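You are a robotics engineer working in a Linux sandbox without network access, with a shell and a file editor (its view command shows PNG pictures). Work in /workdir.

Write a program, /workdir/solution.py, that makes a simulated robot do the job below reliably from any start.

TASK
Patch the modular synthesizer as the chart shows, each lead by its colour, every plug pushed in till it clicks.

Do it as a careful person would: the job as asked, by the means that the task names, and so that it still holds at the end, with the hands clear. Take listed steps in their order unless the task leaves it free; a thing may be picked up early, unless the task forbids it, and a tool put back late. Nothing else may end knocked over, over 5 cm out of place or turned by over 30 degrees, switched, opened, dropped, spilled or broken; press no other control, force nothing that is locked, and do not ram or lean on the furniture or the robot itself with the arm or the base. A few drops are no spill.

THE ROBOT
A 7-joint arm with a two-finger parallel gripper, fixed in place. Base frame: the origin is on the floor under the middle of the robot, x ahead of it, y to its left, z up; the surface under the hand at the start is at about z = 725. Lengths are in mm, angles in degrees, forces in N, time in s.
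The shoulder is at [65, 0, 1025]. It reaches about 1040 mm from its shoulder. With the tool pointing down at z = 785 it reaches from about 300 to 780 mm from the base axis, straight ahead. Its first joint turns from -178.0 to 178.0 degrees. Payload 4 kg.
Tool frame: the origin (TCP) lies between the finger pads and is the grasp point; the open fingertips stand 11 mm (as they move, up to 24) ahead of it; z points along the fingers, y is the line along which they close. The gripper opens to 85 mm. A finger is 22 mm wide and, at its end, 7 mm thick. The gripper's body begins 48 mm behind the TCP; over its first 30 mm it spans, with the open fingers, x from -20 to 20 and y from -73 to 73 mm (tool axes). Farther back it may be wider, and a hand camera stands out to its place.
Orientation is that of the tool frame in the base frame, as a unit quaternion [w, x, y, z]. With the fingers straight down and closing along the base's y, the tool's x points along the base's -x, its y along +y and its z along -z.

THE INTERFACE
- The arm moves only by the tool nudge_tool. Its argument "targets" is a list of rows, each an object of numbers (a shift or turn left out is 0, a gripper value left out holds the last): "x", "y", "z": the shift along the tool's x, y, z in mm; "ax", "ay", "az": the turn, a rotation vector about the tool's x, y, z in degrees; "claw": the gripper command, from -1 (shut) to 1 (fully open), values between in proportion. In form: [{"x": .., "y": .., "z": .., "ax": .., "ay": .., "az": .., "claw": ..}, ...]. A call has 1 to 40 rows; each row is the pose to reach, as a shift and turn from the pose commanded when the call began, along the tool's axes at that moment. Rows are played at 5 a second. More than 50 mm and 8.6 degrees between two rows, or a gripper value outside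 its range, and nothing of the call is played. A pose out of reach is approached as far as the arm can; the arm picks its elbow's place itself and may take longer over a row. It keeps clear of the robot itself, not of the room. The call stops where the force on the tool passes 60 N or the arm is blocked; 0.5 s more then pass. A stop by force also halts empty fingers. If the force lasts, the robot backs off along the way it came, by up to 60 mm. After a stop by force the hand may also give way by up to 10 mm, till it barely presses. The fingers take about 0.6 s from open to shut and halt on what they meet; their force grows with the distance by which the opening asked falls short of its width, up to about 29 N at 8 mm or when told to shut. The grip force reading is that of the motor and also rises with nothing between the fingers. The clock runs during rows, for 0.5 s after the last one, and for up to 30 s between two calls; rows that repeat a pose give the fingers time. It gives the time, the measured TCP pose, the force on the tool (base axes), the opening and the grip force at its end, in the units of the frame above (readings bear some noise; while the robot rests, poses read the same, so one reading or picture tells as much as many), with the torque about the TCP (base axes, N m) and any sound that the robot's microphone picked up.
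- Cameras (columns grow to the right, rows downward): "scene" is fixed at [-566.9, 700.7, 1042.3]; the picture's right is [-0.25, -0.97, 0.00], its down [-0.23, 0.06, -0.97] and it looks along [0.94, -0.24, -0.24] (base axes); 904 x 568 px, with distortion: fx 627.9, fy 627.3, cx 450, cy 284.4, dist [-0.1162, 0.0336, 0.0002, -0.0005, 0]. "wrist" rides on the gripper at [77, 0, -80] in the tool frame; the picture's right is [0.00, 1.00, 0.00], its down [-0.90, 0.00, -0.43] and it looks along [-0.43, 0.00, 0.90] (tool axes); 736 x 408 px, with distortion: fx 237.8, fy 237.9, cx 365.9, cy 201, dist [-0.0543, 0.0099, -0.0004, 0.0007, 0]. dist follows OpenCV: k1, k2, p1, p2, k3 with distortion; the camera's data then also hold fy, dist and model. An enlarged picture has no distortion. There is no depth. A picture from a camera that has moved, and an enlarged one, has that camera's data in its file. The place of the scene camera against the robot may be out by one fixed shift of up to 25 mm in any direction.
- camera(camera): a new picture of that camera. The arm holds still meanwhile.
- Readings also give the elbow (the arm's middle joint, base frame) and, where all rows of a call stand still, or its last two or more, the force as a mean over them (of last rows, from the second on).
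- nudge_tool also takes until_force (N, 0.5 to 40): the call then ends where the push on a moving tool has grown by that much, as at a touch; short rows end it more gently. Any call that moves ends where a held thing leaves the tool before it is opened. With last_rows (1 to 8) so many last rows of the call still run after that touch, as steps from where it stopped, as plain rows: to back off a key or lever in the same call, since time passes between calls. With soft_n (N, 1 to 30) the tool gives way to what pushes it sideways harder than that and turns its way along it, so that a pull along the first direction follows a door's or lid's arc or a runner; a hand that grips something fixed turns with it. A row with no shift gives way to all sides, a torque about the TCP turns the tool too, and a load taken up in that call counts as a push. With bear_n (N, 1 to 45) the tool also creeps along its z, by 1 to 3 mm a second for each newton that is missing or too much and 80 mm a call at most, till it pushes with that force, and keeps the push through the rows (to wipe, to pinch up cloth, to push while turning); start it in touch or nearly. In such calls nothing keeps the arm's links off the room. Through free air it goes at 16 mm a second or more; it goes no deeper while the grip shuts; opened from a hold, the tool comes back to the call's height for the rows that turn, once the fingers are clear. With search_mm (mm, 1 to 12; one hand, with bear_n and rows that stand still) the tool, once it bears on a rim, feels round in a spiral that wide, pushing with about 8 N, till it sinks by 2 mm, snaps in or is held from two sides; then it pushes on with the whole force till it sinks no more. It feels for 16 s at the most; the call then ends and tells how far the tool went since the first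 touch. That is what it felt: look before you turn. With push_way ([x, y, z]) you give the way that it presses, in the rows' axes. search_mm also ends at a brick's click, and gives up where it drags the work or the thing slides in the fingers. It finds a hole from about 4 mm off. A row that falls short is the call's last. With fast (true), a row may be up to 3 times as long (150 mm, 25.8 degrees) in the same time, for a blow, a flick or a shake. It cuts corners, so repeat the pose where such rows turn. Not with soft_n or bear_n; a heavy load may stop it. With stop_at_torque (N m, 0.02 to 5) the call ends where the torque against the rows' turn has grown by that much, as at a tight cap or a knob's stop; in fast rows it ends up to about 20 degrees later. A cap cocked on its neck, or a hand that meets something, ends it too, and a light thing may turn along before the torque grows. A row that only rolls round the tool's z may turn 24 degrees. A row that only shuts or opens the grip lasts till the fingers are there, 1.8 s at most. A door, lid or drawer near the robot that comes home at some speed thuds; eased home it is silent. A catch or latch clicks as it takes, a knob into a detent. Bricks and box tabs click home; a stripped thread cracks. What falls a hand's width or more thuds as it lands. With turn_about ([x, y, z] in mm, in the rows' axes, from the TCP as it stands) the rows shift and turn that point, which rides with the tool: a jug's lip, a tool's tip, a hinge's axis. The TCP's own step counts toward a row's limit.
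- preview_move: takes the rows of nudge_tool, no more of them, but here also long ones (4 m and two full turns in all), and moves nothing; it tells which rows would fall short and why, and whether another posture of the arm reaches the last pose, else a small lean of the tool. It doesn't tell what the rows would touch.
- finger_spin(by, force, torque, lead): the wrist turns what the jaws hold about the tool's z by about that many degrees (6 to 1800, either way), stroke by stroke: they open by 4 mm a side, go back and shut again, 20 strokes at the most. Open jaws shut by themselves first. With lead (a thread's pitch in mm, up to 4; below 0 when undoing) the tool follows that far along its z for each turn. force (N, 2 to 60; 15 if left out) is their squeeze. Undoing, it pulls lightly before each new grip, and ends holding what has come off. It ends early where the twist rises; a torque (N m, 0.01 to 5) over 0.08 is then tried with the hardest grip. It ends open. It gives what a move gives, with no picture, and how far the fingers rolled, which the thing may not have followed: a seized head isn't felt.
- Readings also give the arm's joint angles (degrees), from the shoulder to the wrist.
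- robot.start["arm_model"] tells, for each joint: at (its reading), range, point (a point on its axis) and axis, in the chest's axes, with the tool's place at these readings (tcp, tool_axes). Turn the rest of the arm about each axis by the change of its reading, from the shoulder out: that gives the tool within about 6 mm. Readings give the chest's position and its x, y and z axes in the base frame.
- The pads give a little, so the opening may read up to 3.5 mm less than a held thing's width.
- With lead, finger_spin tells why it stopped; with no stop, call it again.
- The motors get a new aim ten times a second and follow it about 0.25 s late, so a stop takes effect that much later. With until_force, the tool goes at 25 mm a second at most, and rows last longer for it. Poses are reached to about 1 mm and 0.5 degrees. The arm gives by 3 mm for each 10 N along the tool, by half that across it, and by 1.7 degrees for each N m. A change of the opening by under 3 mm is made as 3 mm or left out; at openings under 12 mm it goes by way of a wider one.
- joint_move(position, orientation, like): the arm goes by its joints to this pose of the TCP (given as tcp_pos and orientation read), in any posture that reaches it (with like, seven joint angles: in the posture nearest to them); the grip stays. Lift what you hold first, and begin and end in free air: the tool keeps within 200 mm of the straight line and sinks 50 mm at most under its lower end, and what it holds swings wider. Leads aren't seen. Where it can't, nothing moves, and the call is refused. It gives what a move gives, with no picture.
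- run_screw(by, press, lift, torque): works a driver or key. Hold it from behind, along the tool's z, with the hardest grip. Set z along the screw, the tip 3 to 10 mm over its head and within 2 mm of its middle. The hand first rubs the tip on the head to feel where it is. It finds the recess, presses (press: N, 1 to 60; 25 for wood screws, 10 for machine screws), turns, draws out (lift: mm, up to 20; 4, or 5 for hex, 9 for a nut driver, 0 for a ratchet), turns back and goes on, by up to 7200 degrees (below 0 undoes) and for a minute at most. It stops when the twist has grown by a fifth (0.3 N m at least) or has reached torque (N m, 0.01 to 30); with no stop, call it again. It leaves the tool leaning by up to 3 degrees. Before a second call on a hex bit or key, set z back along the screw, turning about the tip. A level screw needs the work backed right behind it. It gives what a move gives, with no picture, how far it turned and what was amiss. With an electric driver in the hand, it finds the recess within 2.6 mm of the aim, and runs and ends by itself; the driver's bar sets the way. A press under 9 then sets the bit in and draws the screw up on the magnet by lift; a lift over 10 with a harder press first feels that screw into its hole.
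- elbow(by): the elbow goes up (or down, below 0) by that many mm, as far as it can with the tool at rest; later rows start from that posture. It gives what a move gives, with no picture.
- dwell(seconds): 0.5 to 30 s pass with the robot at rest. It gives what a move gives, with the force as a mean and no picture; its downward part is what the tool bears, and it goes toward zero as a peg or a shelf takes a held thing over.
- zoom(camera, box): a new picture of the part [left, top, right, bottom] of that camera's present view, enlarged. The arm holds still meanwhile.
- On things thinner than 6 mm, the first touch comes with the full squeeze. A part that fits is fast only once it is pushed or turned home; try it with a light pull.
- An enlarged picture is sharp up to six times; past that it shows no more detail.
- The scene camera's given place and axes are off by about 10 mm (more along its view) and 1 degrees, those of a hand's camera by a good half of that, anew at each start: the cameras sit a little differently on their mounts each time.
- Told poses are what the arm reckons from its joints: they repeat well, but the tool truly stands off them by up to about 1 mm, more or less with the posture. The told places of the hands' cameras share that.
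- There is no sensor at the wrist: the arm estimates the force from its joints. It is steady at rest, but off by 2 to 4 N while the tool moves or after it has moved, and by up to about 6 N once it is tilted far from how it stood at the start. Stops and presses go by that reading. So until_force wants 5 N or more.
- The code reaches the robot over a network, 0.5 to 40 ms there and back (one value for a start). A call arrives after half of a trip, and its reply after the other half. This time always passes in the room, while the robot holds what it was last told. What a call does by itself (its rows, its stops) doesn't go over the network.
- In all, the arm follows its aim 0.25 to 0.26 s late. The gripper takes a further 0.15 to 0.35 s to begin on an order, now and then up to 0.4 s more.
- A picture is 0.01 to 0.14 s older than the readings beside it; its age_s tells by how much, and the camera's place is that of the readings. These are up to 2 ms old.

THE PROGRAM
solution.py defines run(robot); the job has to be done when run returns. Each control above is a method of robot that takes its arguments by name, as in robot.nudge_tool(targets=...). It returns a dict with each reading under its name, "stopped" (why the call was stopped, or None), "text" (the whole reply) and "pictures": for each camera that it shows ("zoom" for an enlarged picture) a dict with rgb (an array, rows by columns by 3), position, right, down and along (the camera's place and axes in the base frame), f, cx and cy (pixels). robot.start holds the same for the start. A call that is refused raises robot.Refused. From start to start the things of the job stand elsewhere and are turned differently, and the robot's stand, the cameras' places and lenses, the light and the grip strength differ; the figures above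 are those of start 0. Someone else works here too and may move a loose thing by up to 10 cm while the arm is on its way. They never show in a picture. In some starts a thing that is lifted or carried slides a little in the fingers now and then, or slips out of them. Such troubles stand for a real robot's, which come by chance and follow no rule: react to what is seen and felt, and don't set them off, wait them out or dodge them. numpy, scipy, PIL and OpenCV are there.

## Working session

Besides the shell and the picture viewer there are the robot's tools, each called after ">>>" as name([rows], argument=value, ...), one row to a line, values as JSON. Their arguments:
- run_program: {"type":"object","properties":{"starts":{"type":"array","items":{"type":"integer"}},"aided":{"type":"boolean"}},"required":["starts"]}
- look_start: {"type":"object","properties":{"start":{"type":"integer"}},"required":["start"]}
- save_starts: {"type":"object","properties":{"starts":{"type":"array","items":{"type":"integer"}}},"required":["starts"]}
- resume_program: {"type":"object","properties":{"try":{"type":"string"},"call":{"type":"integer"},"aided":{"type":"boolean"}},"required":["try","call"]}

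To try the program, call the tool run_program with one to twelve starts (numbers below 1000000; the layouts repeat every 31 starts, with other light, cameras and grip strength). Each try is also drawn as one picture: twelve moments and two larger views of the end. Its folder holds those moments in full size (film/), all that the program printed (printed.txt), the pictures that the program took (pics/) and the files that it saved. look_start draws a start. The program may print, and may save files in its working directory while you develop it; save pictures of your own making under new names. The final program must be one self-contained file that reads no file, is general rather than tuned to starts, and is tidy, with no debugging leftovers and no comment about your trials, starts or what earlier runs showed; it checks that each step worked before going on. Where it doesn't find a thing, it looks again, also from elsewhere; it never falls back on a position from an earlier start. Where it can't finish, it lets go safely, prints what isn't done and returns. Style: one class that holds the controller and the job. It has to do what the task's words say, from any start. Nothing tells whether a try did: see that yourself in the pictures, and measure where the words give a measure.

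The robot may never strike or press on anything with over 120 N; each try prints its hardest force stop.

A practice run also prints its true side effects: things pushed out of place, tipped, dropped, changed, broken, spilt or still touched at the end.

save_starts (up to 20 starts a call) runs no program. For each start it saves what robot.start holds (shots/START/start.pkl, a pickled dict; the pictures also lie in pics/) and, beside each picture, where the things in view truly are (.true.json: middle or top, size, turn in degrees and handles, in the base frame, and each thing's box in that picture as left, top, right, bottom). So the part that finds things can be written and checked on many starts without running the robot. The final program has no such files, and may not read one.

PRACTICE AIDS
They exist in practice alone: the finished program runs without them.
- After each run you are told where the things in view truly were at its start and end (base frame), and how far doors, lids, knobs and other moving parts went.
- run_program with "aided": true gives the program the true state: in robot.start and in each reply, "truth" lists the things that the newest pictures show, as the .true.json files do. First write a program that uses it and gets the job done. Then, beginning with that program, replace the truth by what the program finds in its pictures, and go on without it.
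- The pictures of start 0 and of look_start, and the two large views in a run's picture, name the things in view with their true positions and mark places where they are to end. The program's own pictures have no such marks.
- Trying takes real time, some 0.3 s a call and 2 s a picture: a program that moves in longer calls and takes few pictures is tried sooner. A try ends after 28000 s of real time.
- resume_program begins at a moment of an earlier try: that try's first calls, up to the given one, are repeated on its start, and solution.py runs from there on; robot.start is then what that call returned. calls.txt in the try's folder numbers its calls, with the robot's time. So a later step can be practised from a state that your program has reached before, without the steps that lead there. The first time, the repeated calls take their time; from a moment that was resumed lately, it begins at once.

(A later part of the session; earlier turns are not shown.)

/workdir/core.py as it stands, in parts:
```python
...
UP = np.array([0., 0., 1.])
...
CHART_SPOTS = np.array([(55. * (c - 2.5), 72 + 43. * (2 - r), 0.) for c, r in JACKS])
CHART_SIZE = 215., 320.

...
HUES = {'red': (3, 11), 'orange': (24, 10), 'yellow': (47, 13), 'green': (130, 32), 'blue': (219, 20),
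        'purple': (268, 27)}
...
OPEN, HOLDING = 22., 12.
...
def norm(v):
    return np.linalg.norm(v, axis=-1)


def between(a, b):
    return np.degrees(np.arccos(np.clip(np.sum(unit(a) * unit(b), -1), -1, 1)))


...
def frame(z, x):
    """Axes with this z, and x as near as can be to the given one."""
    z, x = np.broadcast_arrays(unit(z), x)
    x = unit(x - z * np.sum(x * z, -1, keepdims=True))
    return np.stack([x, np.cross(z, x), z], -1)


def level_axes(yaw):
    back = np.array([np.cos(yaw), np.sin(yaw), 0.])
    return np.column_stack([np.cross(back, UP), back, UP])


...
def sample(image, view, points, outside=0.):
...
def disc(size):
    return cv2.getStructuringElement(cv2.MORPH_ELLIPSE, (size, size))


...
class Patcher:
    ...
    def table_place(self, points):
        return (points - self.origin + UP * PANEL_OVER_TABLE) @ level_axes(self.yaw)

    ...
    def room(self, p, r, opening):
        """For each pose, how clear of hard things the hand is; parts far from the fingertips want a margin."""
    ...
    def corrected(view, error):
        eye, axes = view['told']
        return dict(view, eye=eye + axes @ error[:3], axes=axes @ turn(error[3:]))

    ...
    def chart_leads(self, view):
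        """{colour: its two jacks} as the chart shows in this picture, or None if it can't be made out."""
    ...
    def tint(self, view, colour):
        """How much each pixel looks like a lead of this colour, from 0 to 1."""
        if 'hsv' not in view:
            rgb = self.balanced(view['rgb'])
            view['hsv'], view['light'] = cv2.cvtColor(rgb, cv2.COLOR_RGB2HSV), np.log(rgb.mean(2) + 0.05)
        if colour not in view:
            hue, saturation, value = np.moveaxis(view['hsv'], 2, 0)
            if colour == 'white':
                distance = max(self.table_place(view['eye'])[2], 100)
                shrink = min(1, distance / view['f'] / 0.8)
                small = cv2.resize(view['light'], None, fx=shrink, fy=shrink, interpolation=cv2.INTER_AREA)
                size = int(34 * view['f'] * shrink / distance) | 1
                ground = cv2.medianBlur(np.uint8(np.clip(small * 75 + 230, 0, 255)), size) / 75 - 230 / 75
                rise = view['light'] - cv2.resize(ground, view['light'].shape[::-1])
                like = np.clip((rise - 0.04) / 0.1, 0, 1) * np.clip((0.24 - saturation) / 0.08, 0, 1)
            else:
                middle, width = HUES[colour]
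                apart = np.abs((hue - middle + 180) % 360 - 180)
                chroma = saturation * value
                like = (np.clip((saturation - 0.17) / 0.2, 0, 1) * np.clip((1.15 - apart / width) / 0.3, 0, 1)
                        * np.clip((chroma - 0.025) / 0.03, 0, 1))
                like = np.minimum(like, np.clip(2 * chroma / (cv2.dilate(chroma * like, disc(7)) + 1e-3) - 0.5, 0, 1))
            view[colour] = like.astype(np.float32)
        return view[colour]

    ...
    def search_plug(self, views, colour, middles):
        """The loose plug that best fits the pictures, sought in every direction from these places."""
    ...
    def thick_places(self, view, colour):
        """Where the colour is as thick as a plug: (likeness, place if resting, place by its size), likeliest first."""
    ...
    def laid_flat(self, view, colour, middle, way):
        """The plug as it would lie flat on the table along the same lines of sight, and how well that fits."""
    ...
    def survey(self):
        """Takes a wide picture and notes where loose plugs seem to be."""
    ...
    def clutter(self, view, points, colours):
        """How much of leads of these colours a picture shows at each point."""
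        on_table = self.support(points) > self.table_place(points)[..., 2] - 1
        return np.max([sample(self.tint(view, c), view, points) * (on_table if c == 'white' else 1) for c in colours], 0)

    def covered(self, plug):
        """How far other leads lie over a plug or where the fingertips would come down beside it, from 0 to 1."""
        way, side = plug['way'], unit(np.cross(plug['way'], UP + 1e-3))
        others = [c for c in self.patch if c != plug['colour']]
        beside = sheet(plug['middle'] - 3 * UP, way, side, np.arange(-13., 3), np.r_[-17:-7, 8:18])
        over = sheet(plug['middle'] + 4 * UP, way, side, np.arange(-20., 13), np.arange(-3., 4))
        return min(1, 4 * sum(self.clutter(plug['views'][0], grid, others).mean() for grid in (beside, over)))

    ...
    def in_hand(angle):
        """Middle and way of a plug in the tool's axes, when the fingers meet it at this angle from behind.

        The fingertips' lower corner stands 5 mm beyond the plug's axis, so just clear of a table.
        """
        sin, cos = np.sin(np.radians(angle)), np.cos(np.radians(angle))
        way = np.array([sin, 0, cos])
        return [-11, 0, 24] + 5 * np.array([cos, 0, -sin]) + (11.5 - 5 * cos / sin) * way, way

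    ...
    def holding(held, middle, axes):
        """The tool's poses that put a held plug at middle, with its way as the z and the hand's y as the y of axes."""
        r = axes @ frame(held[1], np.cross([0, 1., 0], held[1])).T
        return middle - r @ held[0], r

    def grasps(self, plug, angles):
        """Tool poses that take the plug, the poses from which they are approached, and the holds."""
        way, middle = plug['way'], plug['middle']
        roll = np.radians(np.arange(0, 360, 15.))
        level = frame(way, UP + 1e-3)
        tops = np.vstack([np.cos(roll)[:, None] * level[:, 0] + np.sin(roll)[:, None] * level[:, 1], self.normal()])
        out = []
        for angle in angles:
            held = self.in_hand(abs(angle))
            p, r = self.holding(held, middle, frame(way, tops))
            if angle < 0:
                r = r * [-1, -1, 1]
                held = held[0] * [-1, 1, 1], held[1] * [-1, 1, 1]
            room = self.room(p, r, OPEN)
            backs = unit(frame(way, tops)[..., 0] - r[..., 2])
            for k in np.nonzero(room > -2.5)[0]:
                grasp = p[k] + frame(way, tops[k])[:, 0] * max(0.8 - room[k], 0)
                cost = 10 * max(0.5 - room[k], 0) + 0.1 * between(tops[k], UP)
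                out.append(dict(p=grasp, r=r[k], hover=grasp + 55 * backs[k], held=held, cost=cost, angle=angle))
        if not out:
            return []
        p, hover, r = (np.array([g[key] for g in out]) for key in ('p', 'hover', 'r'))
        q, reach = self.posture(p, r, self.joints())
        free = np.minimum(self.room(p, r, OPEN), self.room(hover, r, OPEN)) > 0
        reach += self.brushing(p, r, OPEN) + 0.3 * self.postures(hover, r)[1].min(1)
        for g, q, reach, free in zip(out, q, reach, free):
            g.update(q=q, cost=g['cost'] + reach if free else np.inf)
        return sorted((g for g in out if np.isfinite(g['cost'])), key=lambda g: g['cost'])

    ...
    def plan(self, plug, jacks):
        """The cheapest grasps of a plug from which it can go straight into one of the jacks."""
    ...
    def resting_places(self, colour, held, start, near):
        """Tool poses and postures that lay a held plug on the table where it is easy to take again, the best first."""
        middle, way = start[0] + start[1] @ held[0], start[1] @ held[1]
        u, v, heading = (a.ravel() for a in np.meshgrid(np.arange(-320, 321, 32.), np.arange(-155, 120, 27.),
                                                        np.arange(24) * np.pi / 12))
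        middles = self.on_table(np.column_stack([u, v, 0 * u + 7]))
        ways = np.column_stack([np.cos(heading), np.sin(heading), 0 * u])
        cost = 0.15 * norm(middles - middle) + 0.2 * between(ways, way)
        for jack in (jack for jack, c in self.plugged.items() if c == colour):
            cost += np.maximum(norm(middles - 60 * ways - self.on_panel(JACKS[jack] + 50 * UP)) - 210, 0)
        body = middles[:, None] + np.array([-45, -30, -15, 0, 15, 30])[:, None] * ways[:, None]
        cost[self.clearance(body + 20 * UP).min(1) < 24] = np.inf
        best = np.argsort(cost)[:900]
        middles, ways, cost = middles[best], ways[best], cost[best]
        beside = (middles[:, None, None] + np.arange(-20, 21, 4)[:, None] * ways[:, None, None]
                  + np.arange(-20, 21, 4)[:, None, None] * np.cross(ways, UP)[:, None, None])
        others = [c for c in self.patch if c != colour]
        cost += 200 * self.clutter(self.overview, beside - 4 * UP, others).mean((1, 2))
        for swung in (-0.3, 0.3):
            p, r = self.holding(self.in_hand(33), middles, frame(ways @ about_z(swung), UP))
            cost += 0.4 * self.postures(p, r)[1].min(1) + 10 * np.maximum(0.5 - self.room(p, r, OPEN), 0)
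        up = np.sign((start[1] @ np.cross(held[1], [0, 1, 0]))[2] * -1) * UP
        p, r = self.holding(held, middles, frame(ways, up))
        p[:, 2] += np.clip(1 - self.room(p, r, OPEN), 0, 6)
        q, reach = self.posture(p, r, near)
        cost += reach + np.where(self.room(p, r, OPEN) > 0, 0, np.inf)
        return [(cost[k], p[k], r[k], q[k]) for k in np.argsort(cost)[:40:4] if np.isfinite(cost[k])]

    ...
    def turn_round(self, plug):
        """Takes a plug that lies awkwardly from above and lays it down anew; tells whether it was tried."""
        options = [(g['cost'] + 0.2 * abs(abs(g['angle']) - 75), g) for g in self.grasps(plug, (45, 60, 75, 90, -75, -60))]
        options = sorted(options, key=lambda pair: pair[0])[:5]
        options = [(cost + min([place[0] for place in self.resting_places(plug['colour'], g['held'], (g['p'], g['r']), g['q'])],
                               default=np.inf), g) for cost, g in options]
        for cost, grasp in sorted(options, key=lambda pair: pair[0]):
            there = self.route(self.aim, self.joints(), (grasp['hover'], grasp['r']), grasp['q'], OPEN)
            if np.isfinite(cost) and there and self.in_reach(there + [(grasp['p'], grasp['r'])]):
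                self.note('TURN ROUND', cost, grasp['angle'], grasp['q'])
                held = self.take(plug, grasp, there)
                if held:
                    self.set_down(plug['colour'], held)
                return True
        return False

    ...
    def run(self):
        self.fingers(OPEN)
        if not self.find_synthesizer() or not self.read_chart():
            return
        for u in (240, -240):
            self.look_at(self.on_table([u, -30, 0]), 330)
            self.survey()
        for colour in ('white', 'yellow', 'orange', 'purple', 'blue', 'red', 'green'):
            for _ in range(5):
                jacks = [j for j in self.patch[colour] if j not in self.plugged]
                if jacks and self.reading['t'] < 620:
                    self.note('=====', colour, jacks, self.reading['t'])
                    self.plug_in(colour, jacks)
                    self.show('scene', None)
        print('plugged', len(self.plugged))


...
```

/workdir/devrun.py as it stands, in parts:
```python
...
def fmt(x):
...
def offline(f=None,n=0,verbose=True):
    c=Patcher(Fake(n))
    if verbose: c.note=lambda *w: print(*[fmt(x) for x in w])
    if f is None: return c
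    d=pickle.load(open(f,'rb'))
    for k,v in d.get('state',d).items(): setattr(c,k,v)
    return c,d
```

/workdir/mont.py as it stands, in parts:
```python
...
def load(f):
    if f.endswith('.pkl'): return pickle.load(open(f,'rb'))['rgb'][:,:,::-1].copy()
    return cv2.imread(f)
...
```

View /workdir/m.jpg

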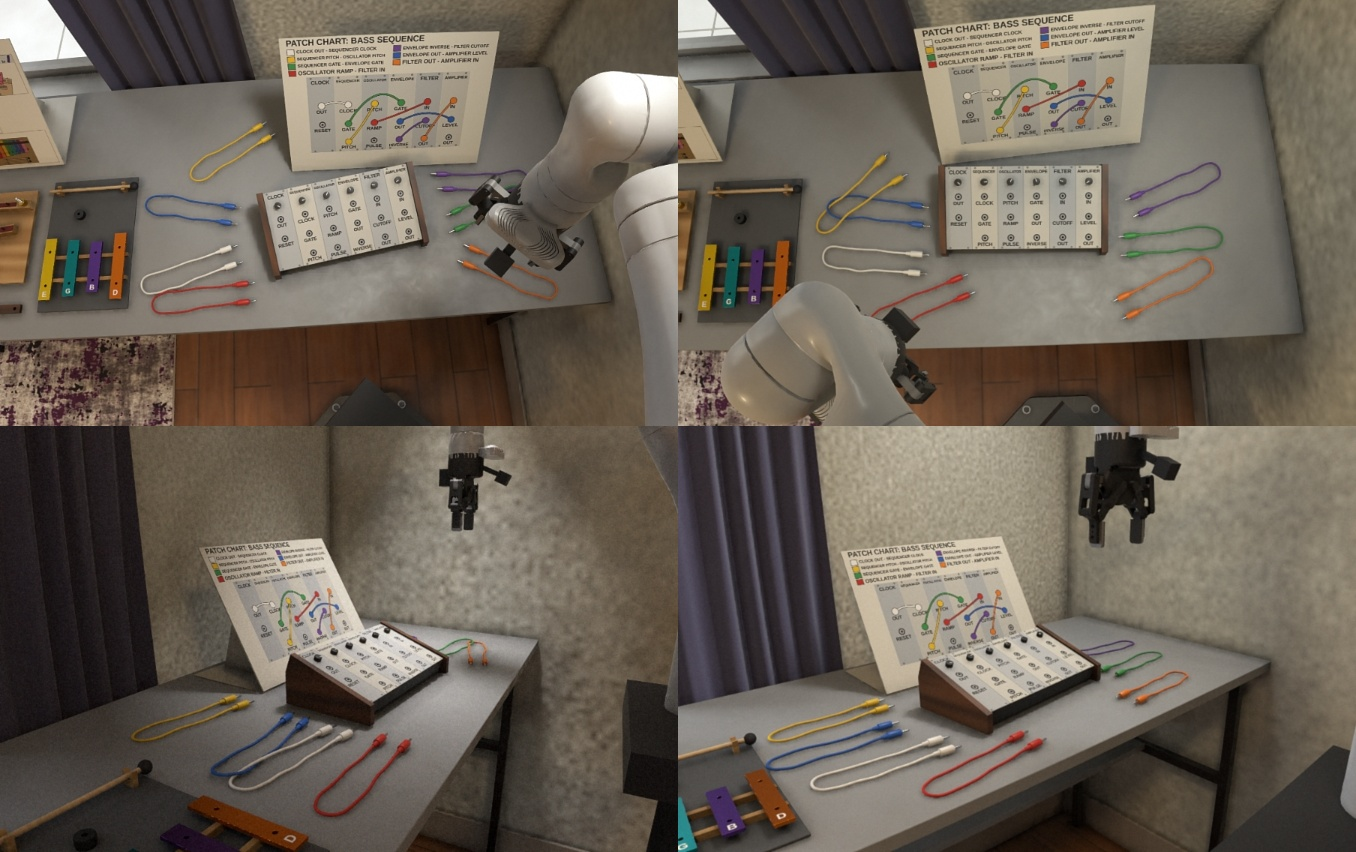

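```bash
cd /workdir && cat > t2.py <<'E'
from devrun import *
ims=[]
for s in (2,12,19,0):
  d=pickle.load(open(f'runs/010_start{s}/survey.pkl','rb'))
  c=offline(n=s); c.origin,c.yaw=d['origin'],d['yaw']
  v=c.corrected(d['views'][5],d['mount'])
  t=c.tint(v,'white')
  o=np.max([c.tint(v,k) for k in HUES],0)
  ims.append(np.hstack([v['rgb'][:,:,::-1],np.uint8(np.dstack([t,t,np.maximum(t,o)])*255)]))
cv2.imwrite('m.jpg',np.vstack(ims))
E
python3 t2.py
```

```text
(no output)
```

View /workdir/m.jpg

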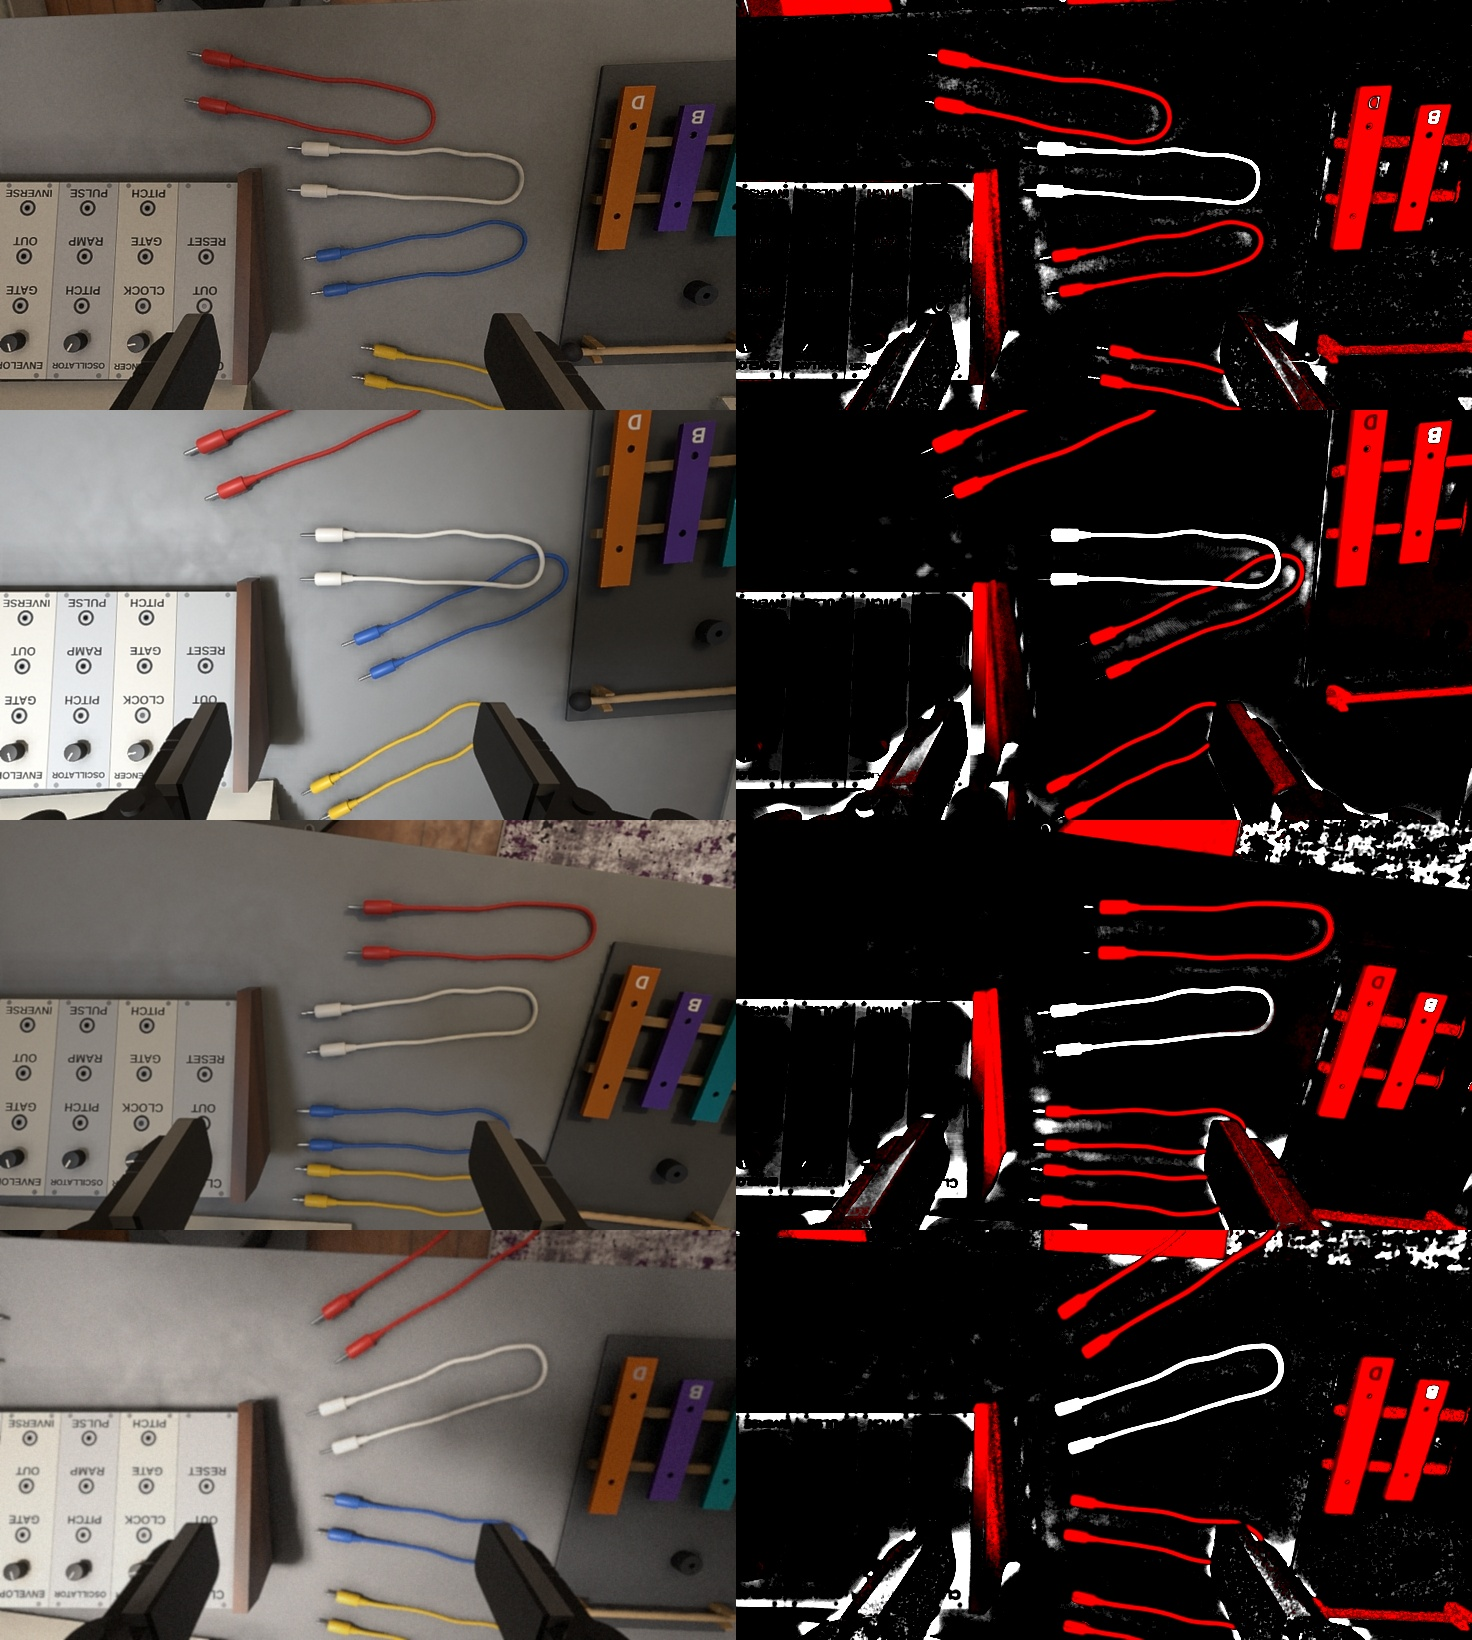

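```bash
cd /workdir && python3 - <<'E'
import re
s=open('core.py').read()
def rep(a,b,n=1):
    global s
    assert s.count(a)>=1,a
    assert n is None or s.count(a)==n,(s.count(a),a)
    s=s.replace(a,b)
rep("""                rise = view['light'] - cv2.resize(ground, view['light'].shape[::-1])
""","""                ground = np.maximum(ground, cv2.morphologyEx(small, cv2.MORPH_OPEN, disc(size // 2 | 1)))
                rise = view['light'] - cv2.resize(ground, view['light'].shape[::-1])
""")
rep("""        return np.max([sample(self.tint(view, c), view, points) * (on_table if c == 'white' else 1) for c in colours], 0)""",
"""        return np.any([(sample(self.tint(view, c), view, points) > 0.9) & (on_table | (c != 'white')) for c in colours], 0)""")
rep('''"""How much of leads of these colours a picture shows at each point."""''','''"""Whether a picture shows a lead of one of these colours at each point."""''')
rep("""        return [-11, 0, 24] + 5 * np.array([cos, 0, -sin]) + (11.5 - 5 * cos / sin) * way, way""",
"""        side = 1 if angle <= 90 else -1
        return [-11 * side, 0, 24] + 5 * np.array([cos, 0, -sin]) + (11.5 * side - 5 * cos / sin) * way, way""")
rep("""        roll = np.radians(np.arange(0, 360, 15.))
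        level = frame(way, UP + 1e-3)""","""        roll = np.radians(np.r_[np.arange(0, 360, 15.), -18, -12, -8, -4, 4, 8, 12, 18])
        level = frame(way, UP + 1e-3)""")
rep("""            for k in np.nonzero(room > -2.5)[0]:
                grasp = p[k] + frame(way, tops[k])[:, 0] * max(0.8 - room[k], 0)
""","""            for k in np.nonzero(room > -4.4)[0]:
                grasp = p[k] + frame(way, tops[k])[:, 0] * np.clip(0.8 - room[k], 0, 3.4)
""")
rep("""        free = np.minimum(self.room(p, r, OPEN), self.room(hover, r, OPEN)) > 0""",
"""        free = np.minimum(self.room(p, r, OPEN), self.room(hover, r, OPEN)) > -1.2""")
rep("""        up = np.sign((start[1] @ np.cross(held[1], [0, 1, 0]))[2] * -1) * UP
        p, r = self.holding(held, middles, frame(ways, up))
""","""        p, r = self.holding(held, middles, frame(ways, np.sign(held[1][0]) * UP))
""")
rep("""        cost = 0.15 * norm(middles - middle) + 0.2 * between(ways, way)
""","""        cost = 0.15 * norm(middles - middle) + 0.2 * between(ways, way)
        cost += np.maximum(100 - norm(middles - middle) - 1.5 * between(ways, way), 0)
""")
rep("(45, 60, 75, 90, -75, -60))]","(45, 60, 75, 90, 105, 120, -60, -75, -105))]")
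rep("CHART_SIZE = 215., 320.","CHART_SIZE = 212., 305.")
open('core.py','w').write(s)
E
cat > t.py <<'E'
from devrun import *
for s in (2,12,19,0,11,17):
  d=pickle.load(open(f'runs/010_start{s}/survey.pkl','rb'))
  c=offline(n=s); c.origin,c.yaw=d['origin'],d['yaw']; c.note=lambda *w:None; c.chart_leads(c.corrected(d['views'][3],d['mount']))
  c.patch={k:0 for k in list(HUES)+['white']}; c.hand_mask=lambda v:1
  for i,cols in ((5,('white','red','yellow')),(9,('green','purple','orange'))):
   v=c.corrected(d['views'][i],d['mount']); c.overview=v
   for col in cols:
    T=c.thick_places(v,col)
    for like,a,b in T[:2 if col=='yellow' else 1]:
        m,w,sc=c.search_plug([v],col,np.array([a,b])); m,w,fl=c.laid_flat(v,col,m,w); plug=dict(middle=m,way=w,colour=col,views=[v]); t1=time.time(); P=c.plan(plug,[(1,1),(3,0)]); t2=time.time()
        G=c.grasps(plug,(75,90,105,-75)); R=G and c.resting_places(col,G[0]['held'],(G[0]['p'],G[0]['r']),G[0]['q'])
        print(s,col,fmt(c.table_place(m)[:2]),fmt((w@level_axes(c.yaw))[:2]),fmt([fl,c.covered(plug)]),fmt([(p[0],p[1]['cost'],p[1]['angle'],p[3]['lean']) for p in P[:1]]),G and fmt([G[0]['angle'],G[0]['cost']]),R and fmt([R[0][0],c.table_place(R[0][1])[:2],(R[0][2]@G[0]['held'][1]@level_axes(c.yaw))[:2]]),'%.2f %.2f'%(t2-t1,time.time()-t2))
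E
python3 t.py
```

```text
2 white [-210.8 -45.7] [1.00 -0.04] (0.68 0.00) ((80.76 46.10 30 20.00)) (-75 10.32) (28.26 [-227.9 -24.2] [0.68 0.73]) 0.15 0.75
2 red [-125.1 -120.8] [0.98 -0.20] (0.76 0.00) ((83.45 49.07 30 20.00)) (-75 11.28) (30.69 [-164.9 -131.1] [0.85 0.53]) 0.12 0.90
2 yellow [-273.1 164.0] [0.97 -0.22] (0.66 0.00) () (-75 10.25) (33.55 [-260.9 111.9] [0.85 0.53]) 0.04 0.94
2 yellow [-281.8 127.0] [0.97 -0.23] (0.67 0.00) ((180.38 101.04 45 10.00)) (-75 9.84) (32.29 [-260.9 84.9] [0.85 0.53]) 0.07 0.89
2 green [221.8 0.5] [-1.00 0.01] (0.64 0.00) ((103.30 32.69 45 180.00)) (90 15.91) (25.81 [224.3 -20.4] [-0.53 0.85]) 0.16 0.69
2 purple [213.0 89.2] [-1.00 0.02] (0.58 0.00) ((99.30 29.13 45 180.00)) (90 14.56) (28.35 [256.3 87.6] [-0.53 0.85]) 0.08 0.51
2 orange [253.7 -86.5] [-0.95 0.31] (0.76 0.01) () (90 16.72) (28.56 [224.3 -47.4] [-0.53 0.85]) 0.03 0.52
12 white [-226.3 -103.8] [1.00 -0.02] (0.64 0.00) ((84.32 43.75 35 20.00)) (-75 13.56) (27.94 [-226.5 -106.2] [0.43 0.90]) 0.14 0.79
12 red [-129.8 -178.0] [0.94 0.35] (0.71 0.00) ((68.80 35.09 30 40.00)) (105 12.75) (24.83 [-92.3 -123.6] [0.65 0.76]) 0.13 0.54
12 yellow [-234.2 184.9] [0.86 0.51] (0.59 0.00) ((108.03 53.21 40 40.00)) (75 26.23) (30.56 [-227.7 110.6] [0.65 0.76]) 0.09 0.52
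12 yellow [-215.3 151.4] [0.84 0.54] (0.61 0.00) ((67.21 27.35 35 50.00)) (75 15.33) (27.18 [-258.5 109.8] [0.43 0.90]) 0.09 0.54
12 green [249.3 -58.6] [-1.00 -0.05] (0.63 0.38) () (-75 8.49) (33.16 [227.2 -51.7] [-0.57 0.82]) 0.02 0.57
12 purple [241.2 133.7] [-0.98 0.21] (0.55 0.00) ((133.98 61.21 45 180.00)) (-75 11.96) (30.68 [257.9 109.6] [-0.33 0.94]) 0.07 0.51
12 orange [97.5 -118.5] [-0.78 -0.62] (0.72 0.00) ((139.01 85.80 40 210.00)) (-75 8.04) (28.91 [101.2 -130.5] [-0.90 0.43]) 0.08 0.58
19 white [-228.7 -7.3] [0.99 0.12] (0.65 0.00) ((56.95 26.25 30 30.00)) (90 10.93) (22.37 [-224.2 -20.5] [0.37 0.93]) 0.09 0.66
19 red [-267.4 -134.9] [1.00 -0.02] (0.66 0.00) ((73.89 31.23 35 20.00)) (90 12.67) (24.93 [-256.3 -155.4] [0.60 0.80]) 0.09 0.57
19 yellow [-213.8 124.7] [1.00 -0.07] (0.61 0.00) ((117.60 52.82 45 10.00)) (75 21.75) (36.76 [-260.5 111.4] [0.79 0.62]) 0.10 0.55
19 green [236.8 -66.8] [-0.87 0.49] (0.57 0.00) ((102.19 28.49 45 130.00)) (-75 11.40) (28.40 [256.8 -79.7] [-0.14 0.99]) 0.09 0.59
19 purple [225.6 55.3] [-0.94 0.35] (0.49 0.12) ((120.89 60.60 40 180.00)) (-75 12.90) (30.15 [258.3 28.7] [-0.39 0.92]) 0.12 0.55
19 orange [225.7 -186.7] [-0.99 -0.10] (0.73 0.00) () (-75 9.71) (32.31 [197.3 -130.1] [-0.93 0.37]) 0.02 0.55
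0 white [-227.4 -59.4] [-0.96 -0.28] (0.50 0.00) ((127.34 67.89 45 190.00)) (105 7.39) (24.06 [-325.6 -102.2] [-0.98 -0.22]) 0.05 0.60
0 red [-231.6 -144.0] [0.84 0.54] (0.57 0.00) ((73.18 36.17 30 50.00)) (-75 8.36) (27.21 [-225.7 -106.5] [0.30 0.95]) 0.10 0.56
0 yellow [-242.1 144.3] [0.98 -0.22] (0.50 0.00) () (90 23.96) (32.21 [-256.3 114.6] [0.54 0.84]) 0.03 0.55
0 yellow [-232.7 181.3] [0.98 -0.21] (0.50 0.00) () (105 20.35) (38.69 [-252.9 119.8] [0.54 0.84]) 0.03 0.56
0 green [94.0 -108.9] [-0.93 0.36] (0.74 0.00) ((60.68 24.10 30 140.00)) (105 9.53) (29.71 [186.5 -126.3] [-0.95 0.30]) 0.09 0.59
0 purple [224.6 105.0] [-0.95 0.30] (0.52 0.00) ((97.28 24.51 45 180.00)) (90 11.28) (22.12 [256.2 87.6] [-0.46 0.89]) 0.09 0.53
0 orange [210.5 -63.4] [-0.99 0.10] (0.65 0.00) ((101.98 30.90 45 180.00)) (105 12.51) (34.42 [154.5 -126.3] [-0.95 0.30]) 0.09 0.55
11 white [-235.2 -23.7] [0.97 -0.23] (0.68 0.00) ((145.08 80.75 45 0.00)) (-75 14.59) (29.47 [-228.6 3.6] [0.81 0.59]) 0.08 0.58
11 red [-143.2 -148.1] [1.00 -0.05] (0.76 0.00) ((77.53 40.67 30 20.00)) (-75 14.64) (27.44 [-163.6 -159.5] [0.63 0.78]) 0.09 0.53
11 yellow [-214.1 179.9] [0.99 -0.13] (0.67 0.00) () (105 44.43) (54.95 [-255.1 12.7] [0.15 0.99]) 0.03 0.54
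11 yellow [-219.7 142.3] [0.99 -0.12] (0.65 0.00) () (105 25.46) (49.23 [-255.1 12.7] [0.15 0.99]) 0.03 0.52
11 green [214.2 -44.5] [-1.00 0.04] (0.70 0.00) ((100.19 28.77 45 180.00)) (90 14.50) (24.79 [224.2 -47.5] [-0.36 0.93]) 0.08 0.57
11 purple [259.7 80.2] [-0.97 0.23] (0.61 0.00) () (90 21.53) (24.23 [256.2 60.5] [-0.36 0.93]) 0.02 0.51
11 orange [116.6 -148.0] [-1.00 0.08] (0.71 0.00) ((67.60 28.30 30 150.00)) (90 14.43) (23.75 [96.3 -128.4] [-0.59 0.81]) 0.09 0.53
17 white [-219.8 -109.9] [0.87 0.49] (0.59 0.34) ((68.86 37.28 30 50.00)) (-75 10.99) (29.88 [-228.1 -24.0] [0.72 0.70]) 0.09 0.60
17 red [-137.3 -190.1] [0.88 -0.48] (0.74 0.00) ((106.44 52.59 40 350.00)) (-75 8.58) (32.87 [-165.6 -156.4] [0.97 0.24]) 0.10 0.56
17 yellow [-247.7 35.6] [0.99 -0.16] (0.57 0.00) () (105 22.00) (32.44 [-251.9 -16.0] [0.72 0.70]) 0.03 0.52
17 yellow [-241.2 72.9] [0.99 -0.15] (0.61 0.00) () (90 30.17) (32.18 [-256.3 33.6] [0.51 0.86]) 0.03 0.51
17 green [266.5 -95.7] [-0.98 0.21] (0.68 0.00) () (90 11.57) (24.56 [256.1 -101.5] [-0.24 0.97]) 0.02 0.56
17 purple [228.7 33.2] [-0.98 0.18] (0.58 0.00) ((90.91 19.31 45 180.00)) (90 11.67) (23.74 [256.2 33.6] [-0.49 0.87]) 0.08 0.52
17 orange [153.6 -181.2] [-0.99 -0.10] (0.71 0.00) ((76.40 31.88 30 180.00)) (90 12.52) (24.62 [160.3 -155.4] [-0.70 0.72]) 0.09 0.53
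```

```bash
cd /workdir && sed -i "s/self.reading\['t'\] < 620/self.reading['t'] < 520/" core.py
```

```text
(no output)
```

>>> run_program(starts=[0,2,12,16,19,20])

```text
start 0: the program ran to its end; ended at 525 s after 443 calls; force stops 0; side effects: none; picture: runs/012_start0/film.png
truly, at the start (base frame, mm): patch lead middle [-40.0, 581.0, 728.0]; patch plug middle [54.0, 517.0, 731.0], turned 174.0 degrees; patch plug middle [70.0, 552.0, 731.0], turned -129.0 degrees; patch lead middle [136.0, 780.0, 728.0]; patch plug middle [180.0, 676.0, 731.0], turned 51.0 degrees; patch plug middle [212.0, 696.0, 731.0], turned 85.0 degrees; patch lead middle [288.0, 158.0, 728.0]; patch plug middle [221.0, 249.0, 731.0], turned 176.0 degrees; patch plug middle [255.0, 266.0, 731.0], turned -177.0 degrees; patch lead middle [-111.0, 497.0, 724.0]; patch plug middle [-5.0, 458.0, 731.0], turned -100.0 degrees; patch plug middle [1.0, 495.0, 731.0], turned -100.0 degrees; patch lead middle [527.0, 227.0, 728.0]; patch lead middle [54.0, 694.0, 728.0]; patch plug middle [106.0, 594.0, 731.0], turned 58.0 degrees; patch plug middle [136.0, 616.0, 731.0], turned 58.0 degrees
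truly, at the end (base frame, mm): patch lead middle [152.0, 447.0, 823.0]; patch plug middle [191.0, 518.0, 804.0], turned 39.0 degrees; patch plug middle [228.0, 484.0, 804.0], turned 79.0 degrees; patch lead middle [218.0, 361.0, 804.0]; patch plug middle [265.0, 450.0, 804.0], turned 30.0 degrees; patch plug middle [177.0, 428.0, 777.0], turned 109.0 degrees; patch lead middle [293.0, 157.0, 728.0]; patch plug middle [221.0, 249.0, 731.0], turned 52.0 degrees; patch plug middle [275.0, 269.0, 731.0], turned 148.0 degrees; patch lead middle [-111.0, 497.0, 724.0]; patch plug middle [-5.0, 458.0, 731.0], turned -100.0 degrees; patch plug middle [1.0, 495.0, 731.0], turned -100.0 degrees; patch lead middle [255.0, 285.0, 835.0]; patch plug middle [313.0, 355.0, 790.0], turned -90.0 degrees; patch plug middle [251.0, 361.0, 778.0], turned -76.0 degrees; patch lead middle [54.0, 694.0, 728.0]
plugged 8
real 1118 cpu 70 calls 443

start 2: the program ran to its end; ended at 532 s after 458 calls; force stops 0; side effects: none; picture: runs/012_start2/film.png
truly, at the start (base frame, mm): patch lead middle [370.0, 327.0, 728.0]; patch plug middle [341.0, 218.0, 731.0], turned 90.0 degrees; patch plug middle [379.0, 214.0, 731.0], turned 159.0 degrees; patch lead middle [602.0, 381.0, 728.0]; patch plug middle [553.0, 279.0, 731.0], turned 2.0 degrees; patch plug middle [590.0, 269.0, 731.0], turned 36.0 degrees; patch lead middle [423.0, -327.0, 728.0]; patch plug middle [410.0, -215.0, 731.0], turned 147.0 degrees; patch plug middle [448.0, -217.0, 731.0], turned 153.0 degrees; patch lead middle [306.0, 245.0, 728.0]; patch plug middle [264.0, 140.0, 731.0], turned 143.0 degrees; patch plug middle [301.0, 132.0, 731.0], turned 154.0 degrees; patch lead middle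 [511.0, -323.0, 728.0]; patch plug middle [499.0, -210.0, 731.0], turned 29.0 degrees; patch plug middle [537.0, -212.0, 731.0], turned 20.0 degrees; patch lead middle [447.0, 338.0, 728.0]
truly, at the end (base frame, mm): patch lead middle [361.0, 150.0, 779.0]; patch plug middle [368.0, 282.0, 731.0], turned -1.0 degrees; patch plug middle [456.0, 128.0, 804.0], turned -14.0 degrees; patch lead middle [505.0, 327.0, 730.0]; patch plug middle [585.0, 256.0, 731.0], turned 64.0 degrees; patch plug middle [575.0, 241.0, 732.0], turned -19.0 degrees; patch lead middle [423.0, -327.0, 728.0]; patch plug middle [410.0, -215.0, 731.0], turned 147.0 degrees; patch plug middle [448.0, -217.0, 731.0], turned 153.0 degrees; patch lead middle [307.0, 245.0, 728.0]; patch plug middle [264.0, 140.0, 731.0], turned 58.0 degrees; patch plug middle [301.0, 132.0, 731.0], turned 155.0 degrees; patch lead middle [369.0, -154.0, 783.0]; patch plug middle [411.0, -71.0, 791.0], turned -121.0 degrees; patch plug middle [494.0, -180.0, 732.0], turned 91.0 degrees; patch lead middle [445.0, 338.0, 728.0]
plugged 4
real 970 cpu 91 calls 458

start 12: the program ran to its end; ended at 544 s after 479 calls; force stops 0; side effects: none; picture: runs/012_start12/film.png
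truly, at the start (base frame, mm): patch lead middle [641.0, -77.0, 729.0]; patch plug middle [543.0, -133.0, 731.0], turned 130.0 degrees; patch plug middle [567.0, -163.0, 731.0], turned 130.0 degrees; patch lead middle [757.0, -235.0, 728.0]; patch plug middle [702.0, -333.0, 731.0], turned -1.0 degrees; patch plug middle [738.0, -346.0, 731.0], turned 32.0 degrees; patch lead middle [146.0, -563.0, 728.0]; patch plug middle [215.0, -473.0, 731.0], turned 124.0 degrees; patch plug middle [241.0, -501.0, 731.0], turned 107.0 degrees; patch lead middle [492.0, -50.0, 728.0]; patch plug middle [423.0, -140.0, 731.0], turned 128.0 degrees; patch plug middle [456.0, -157.0, 731.0], turned 139.0 degrees; patch lead middle [238.0, -650.0, 728.0]; patch plug middle [346.0, -615.0, 731.0], turned -38.0 degrees; patch lead middle [694.0, -87.0, 728.0]; patch plug middle [630.0, -180.0, 731.0], turned 9.0 degrees
truly, at the end (base frame, mm): patch lead middle [591.0, -236.0, 763.0]; patch plug middle [556.0, -191.0, 733.0], turned 31.0 degrees; patch plug middle [557.0, -302.0, 804.0], turned -136.0 degrees; patch lead middle [486.0, -277.0, 882.0]; patch plug middle [470.0, -278.0, 777.0], turned -98.0 degrees; patch plug middle [482.0, -367.0, 804.0], turned -51.0 degrees; patch lead middle [146.0, -563.0, 728.0]; patch plug middle [215.0, -473.0, 731.0], turned 124.0 degrees; patch plug middle [241.0, -501.0, 731.0], turned 107.0 degrees; patch lead middle [492.0, -50.0, 728.0]; patch plug middle [423.0, -140.0, 731.0], turned 128.0 degrees; patch plug middle [456.0, -157.0, 731.0], turned 139.0 degrees; patch lead middle [292.0, -392.0, 773.0]; patch plug middle [381.0, -404.0, 790.0], turned 147.0 degrees; patch lead middle [694.0, -87.0, 728.0]; patch plug middle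 [630.0, -180.0, 731.0], turned 53.0 degrees
plugged 5
real 1108 cpu 69 calls 479

start 16: the program ran to its end; ended at 55 s after 40 calls; force stops 0; side effects: none; picture: runs/012_start16/film.png
truly, at the start (base frame, mm): patch lead middle [59.0, 641.0, 728.0]; patch plug middle [149.0, 571.0, 731.0], turned 157.0 degrees; patch plug middle [167.0, 604.0, 731.0], turned -134.0 degrees; patch lead middle [309.0, 771.0, 728.0]; patch plug middle [413.0, 726.0, 731.0], turned 95.0 degrees; patch plug middle [422.0, 763.0, 731.0], turned 128.0 degrees; patch lead middle [640.0, 226.0, 729.0]; patch plug middle [527.0, 262.0, 731.0], turned 89.0 degrees; patch plug middle [554.0, 291.0, 731.0], turned 14.0 degrees; patch lead middle [41.0, 585.0, 728.0]; patch plug middle [112.0, 497.0, 731.0], turned -156.0 degrees; patch plug middle [137.0, 525.0, 731.0], turned -145.0 degrees; patch lead middle [671.0, 271.0, 729.0]; patch plug middle [585.0, 337.0, 731.0], turned -142.0 degrees; patch plug middle [605.0, 369.0, 731.0], turned -140.0 degrees; patch lead middle [164.0, 752.0, 728.0]
truly, at the end (base frame, mm): patch lead middle [59.0, 641.0, 728.0]; patch plug middle [149.0, 571.0, 731.0], turned 157.0 degrees; patch plug middle [167.0, 604.0, 731.0], turned -134.0 degrees; patch lead middle [309.0, 771.0, 728.0]; patch plug middle [413.0, 726.0, 731.0], turned 95.0 degrees; patch plug middle [422.0, 763.0, 731.0], turned 128.0 degrees; patch lead middle [640.0, 226.0, 729.0]; patch plug middle [527.0, 262.0, 731.0], turned 89.0 degrees; patch plug middle [554.0, 291.0, 731.0], turned 14.0 degrees; patch lead middle [41.0, 585.0, 728.0]; patch plug middle [112.0, 497.0, 731.0], turned -156.0 degrees; patch plug middle [137.0, 525.0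, 731.0], turned -145.0 degrees; patch lead middle [671.0, 271.0, 729.0]; patch plug middle [585.0, 337.0, 731.0], turned -142.0 degrees; patch plug middle [605.0, 369.0, 731.0], turned -140.0 degrees; patch lead middle [164.0, 752.0, 728.0]
real 66 cpu 7 calls 40

start 19: the program ran to its end; ended at 545 s after 512 calls; force stops 0; side effects: none; picture: runs/012_start19/film.png
truly, at the start (base frame, mm): patch lead middle [601.0, -128.0, 728.0]; patch plug middle [526.0, -213.0, 731.0], turned 77.0 degrees; patch plug middle [558.0, -233.0, 731.0], turned 134.0 degrees; patch lead middle [743.0, -259.0, 728.0]; patch plug middle [652.0, -327.0, 731.0], turned -25.0 degrees; patch plug middle [679.0, -353.0, 731.0], turned 8.0 degrees; patch lead middle [127.0, -618.0, 729.0]; patch plug middle [227.0, -560.0, 731.0], turned -67.0 degrees; patch plug middle [238.0, -602.0, 731.0], turned -71.0 degrees; patch lead middle [566.0, -49.0, 728.0]; patch plug middle [482.0, -124.0, 731.0], turned 117.0 degrees; patch plug middle [512.0, -148.0, 731.0], turned 128.0 degrees; patch lead middle [248.0, -704.0, 728.0]; patch plug middle [330.0, -626.0, 731.0], turned -24.0 degrees; patch plug middle [351.0, -658.0, 731.0], turned -32.0 degrees; patch lead middle [688.0, -208.0, 728.0]
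truly, at the end (base frame, mm): patch lead middle [451.0, -314.0, 790.0]; patch plug middle [469.0, -199.0, 733.0], turned 73.0 degrees; patch plug middle [527.0, -338.0, 806.0], turned -48.0 degrees; patch lead middle [408.0, -237.0, 791.0]; patch plug middle [438.0, -331.0, 777.0], turned -43.0 degrees; patch plug middle [514.0, -271.0, 733.0], turned 37.0 degrees; patch lead middle [356.0, -571.0, 796.0]; patch plug middle [275.0, -645.0, 732.0], turned 142.0 degrees; patch lead middle [566.0, -49.0, 728.0]; patch plug middle [482.0, -124.0, 731.0], turned 117.0 degrees; patch plug middle [512.0, -148.0, 731.0], turned 128.0 degrees; patch lead middle [302.0, -425.0, 803.0]; patch plug middle [376.0, -410.0, 777.0], turned -113.0 degrees; patch plug middle [374.0, -473.0, 790.0], turned 175.0 degrees; patch lead middle [688.0, -208.0, 728.0]; patch plug middle [601.0, -281.0, 731.0], turned -19.0 degrees
plugged 5
real 1065 cpu 90 calls 512

start 20: the program ran to its end; ended at 523 s after 474 calls; force stops 0; side effects: none; picture: runs/012_start20/film.png
truly, at the start (base frame, mm): patch lead middle [87.0, 694.0, 728.0]; patch plug middle [143.0, 595.0, 731.0], turned 147.0 degrees; patch plug middle [173.0, 619.0, 731.0], turned -156.0 degrees; patch lead middle [146.0, 801.0, 731.0]; patch plug middle [254.0, 762.0, 731.0], turned 63.0 degrees; patch plug middle [260.0, 821.0, 731.0], turned 80.0 degrees; patch lead middle [561.0, 249.0, 728.0]; patch plug middle [464.0, 308.0, 731.0], turned -163.0 degrees; patch plug middle [489.0, 336.0, 731.0], turned -155.0 degrees; patch lead middle [83.0, 554.0, 728.0]; patch plug middle [178.0, 492.0, 731.0], turned -138.0 degrees; patch plug middle [193.0, 526.0, 731.0], turned -127.0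 degrees; patch lead middle [657.0, 320.0, 728.0]; patch plug middle [547.0, 346.0, 731.0], turned 99.0 degrees; patch plug middle [562.0, 381.0, 731.0], turned 91.0 degrees; patch lead middle [164.0, 766.0, 728.0]
truly, at the end (base frame, mm): patch lead middle [300.0, 527.0, 806.0]; patch plug middle [201.0, 563.0, 733.0], turned 60.0 degrees; patch lead middle [200.0, 558.0, 766.0]; patch plug middle [240.0, 684.0, 732.0], turned -14.0 degrees; patch plug middle [282.0, 534.0, 777.0], turned 14.0 degrees; patch lead middle [561.0, 249.0, 728.0]; patch plug middle [464.0, 308.0, 731.0], turned 170.0 degrees; patch plug middle [489.0, 336.0, 731.0], turned 64.0 degrees; patch lead middle [83.0, 554.0, 728.0]; patch plug middle [178.0, 492.0, 731.0], turned -138.0 degrees; patch plug middle [193.0, 526.0, 731.0], turned -116.0 degrees; patch lead middle [376.0, 368.0, 774.0]; patch plug middle [413.0, 452.0, 790.0], turned -104.0 degrees; patch plug middle [507.0, 350.0, 732.0], turned 107.0 degrees; patch lead middle [181.0, 581.0, 732.0]; patch plug middle [268.0, 651.0, 731.0], turned 133.0 degrees
plugged 5
real 1051 cpu 101 calls 474
```

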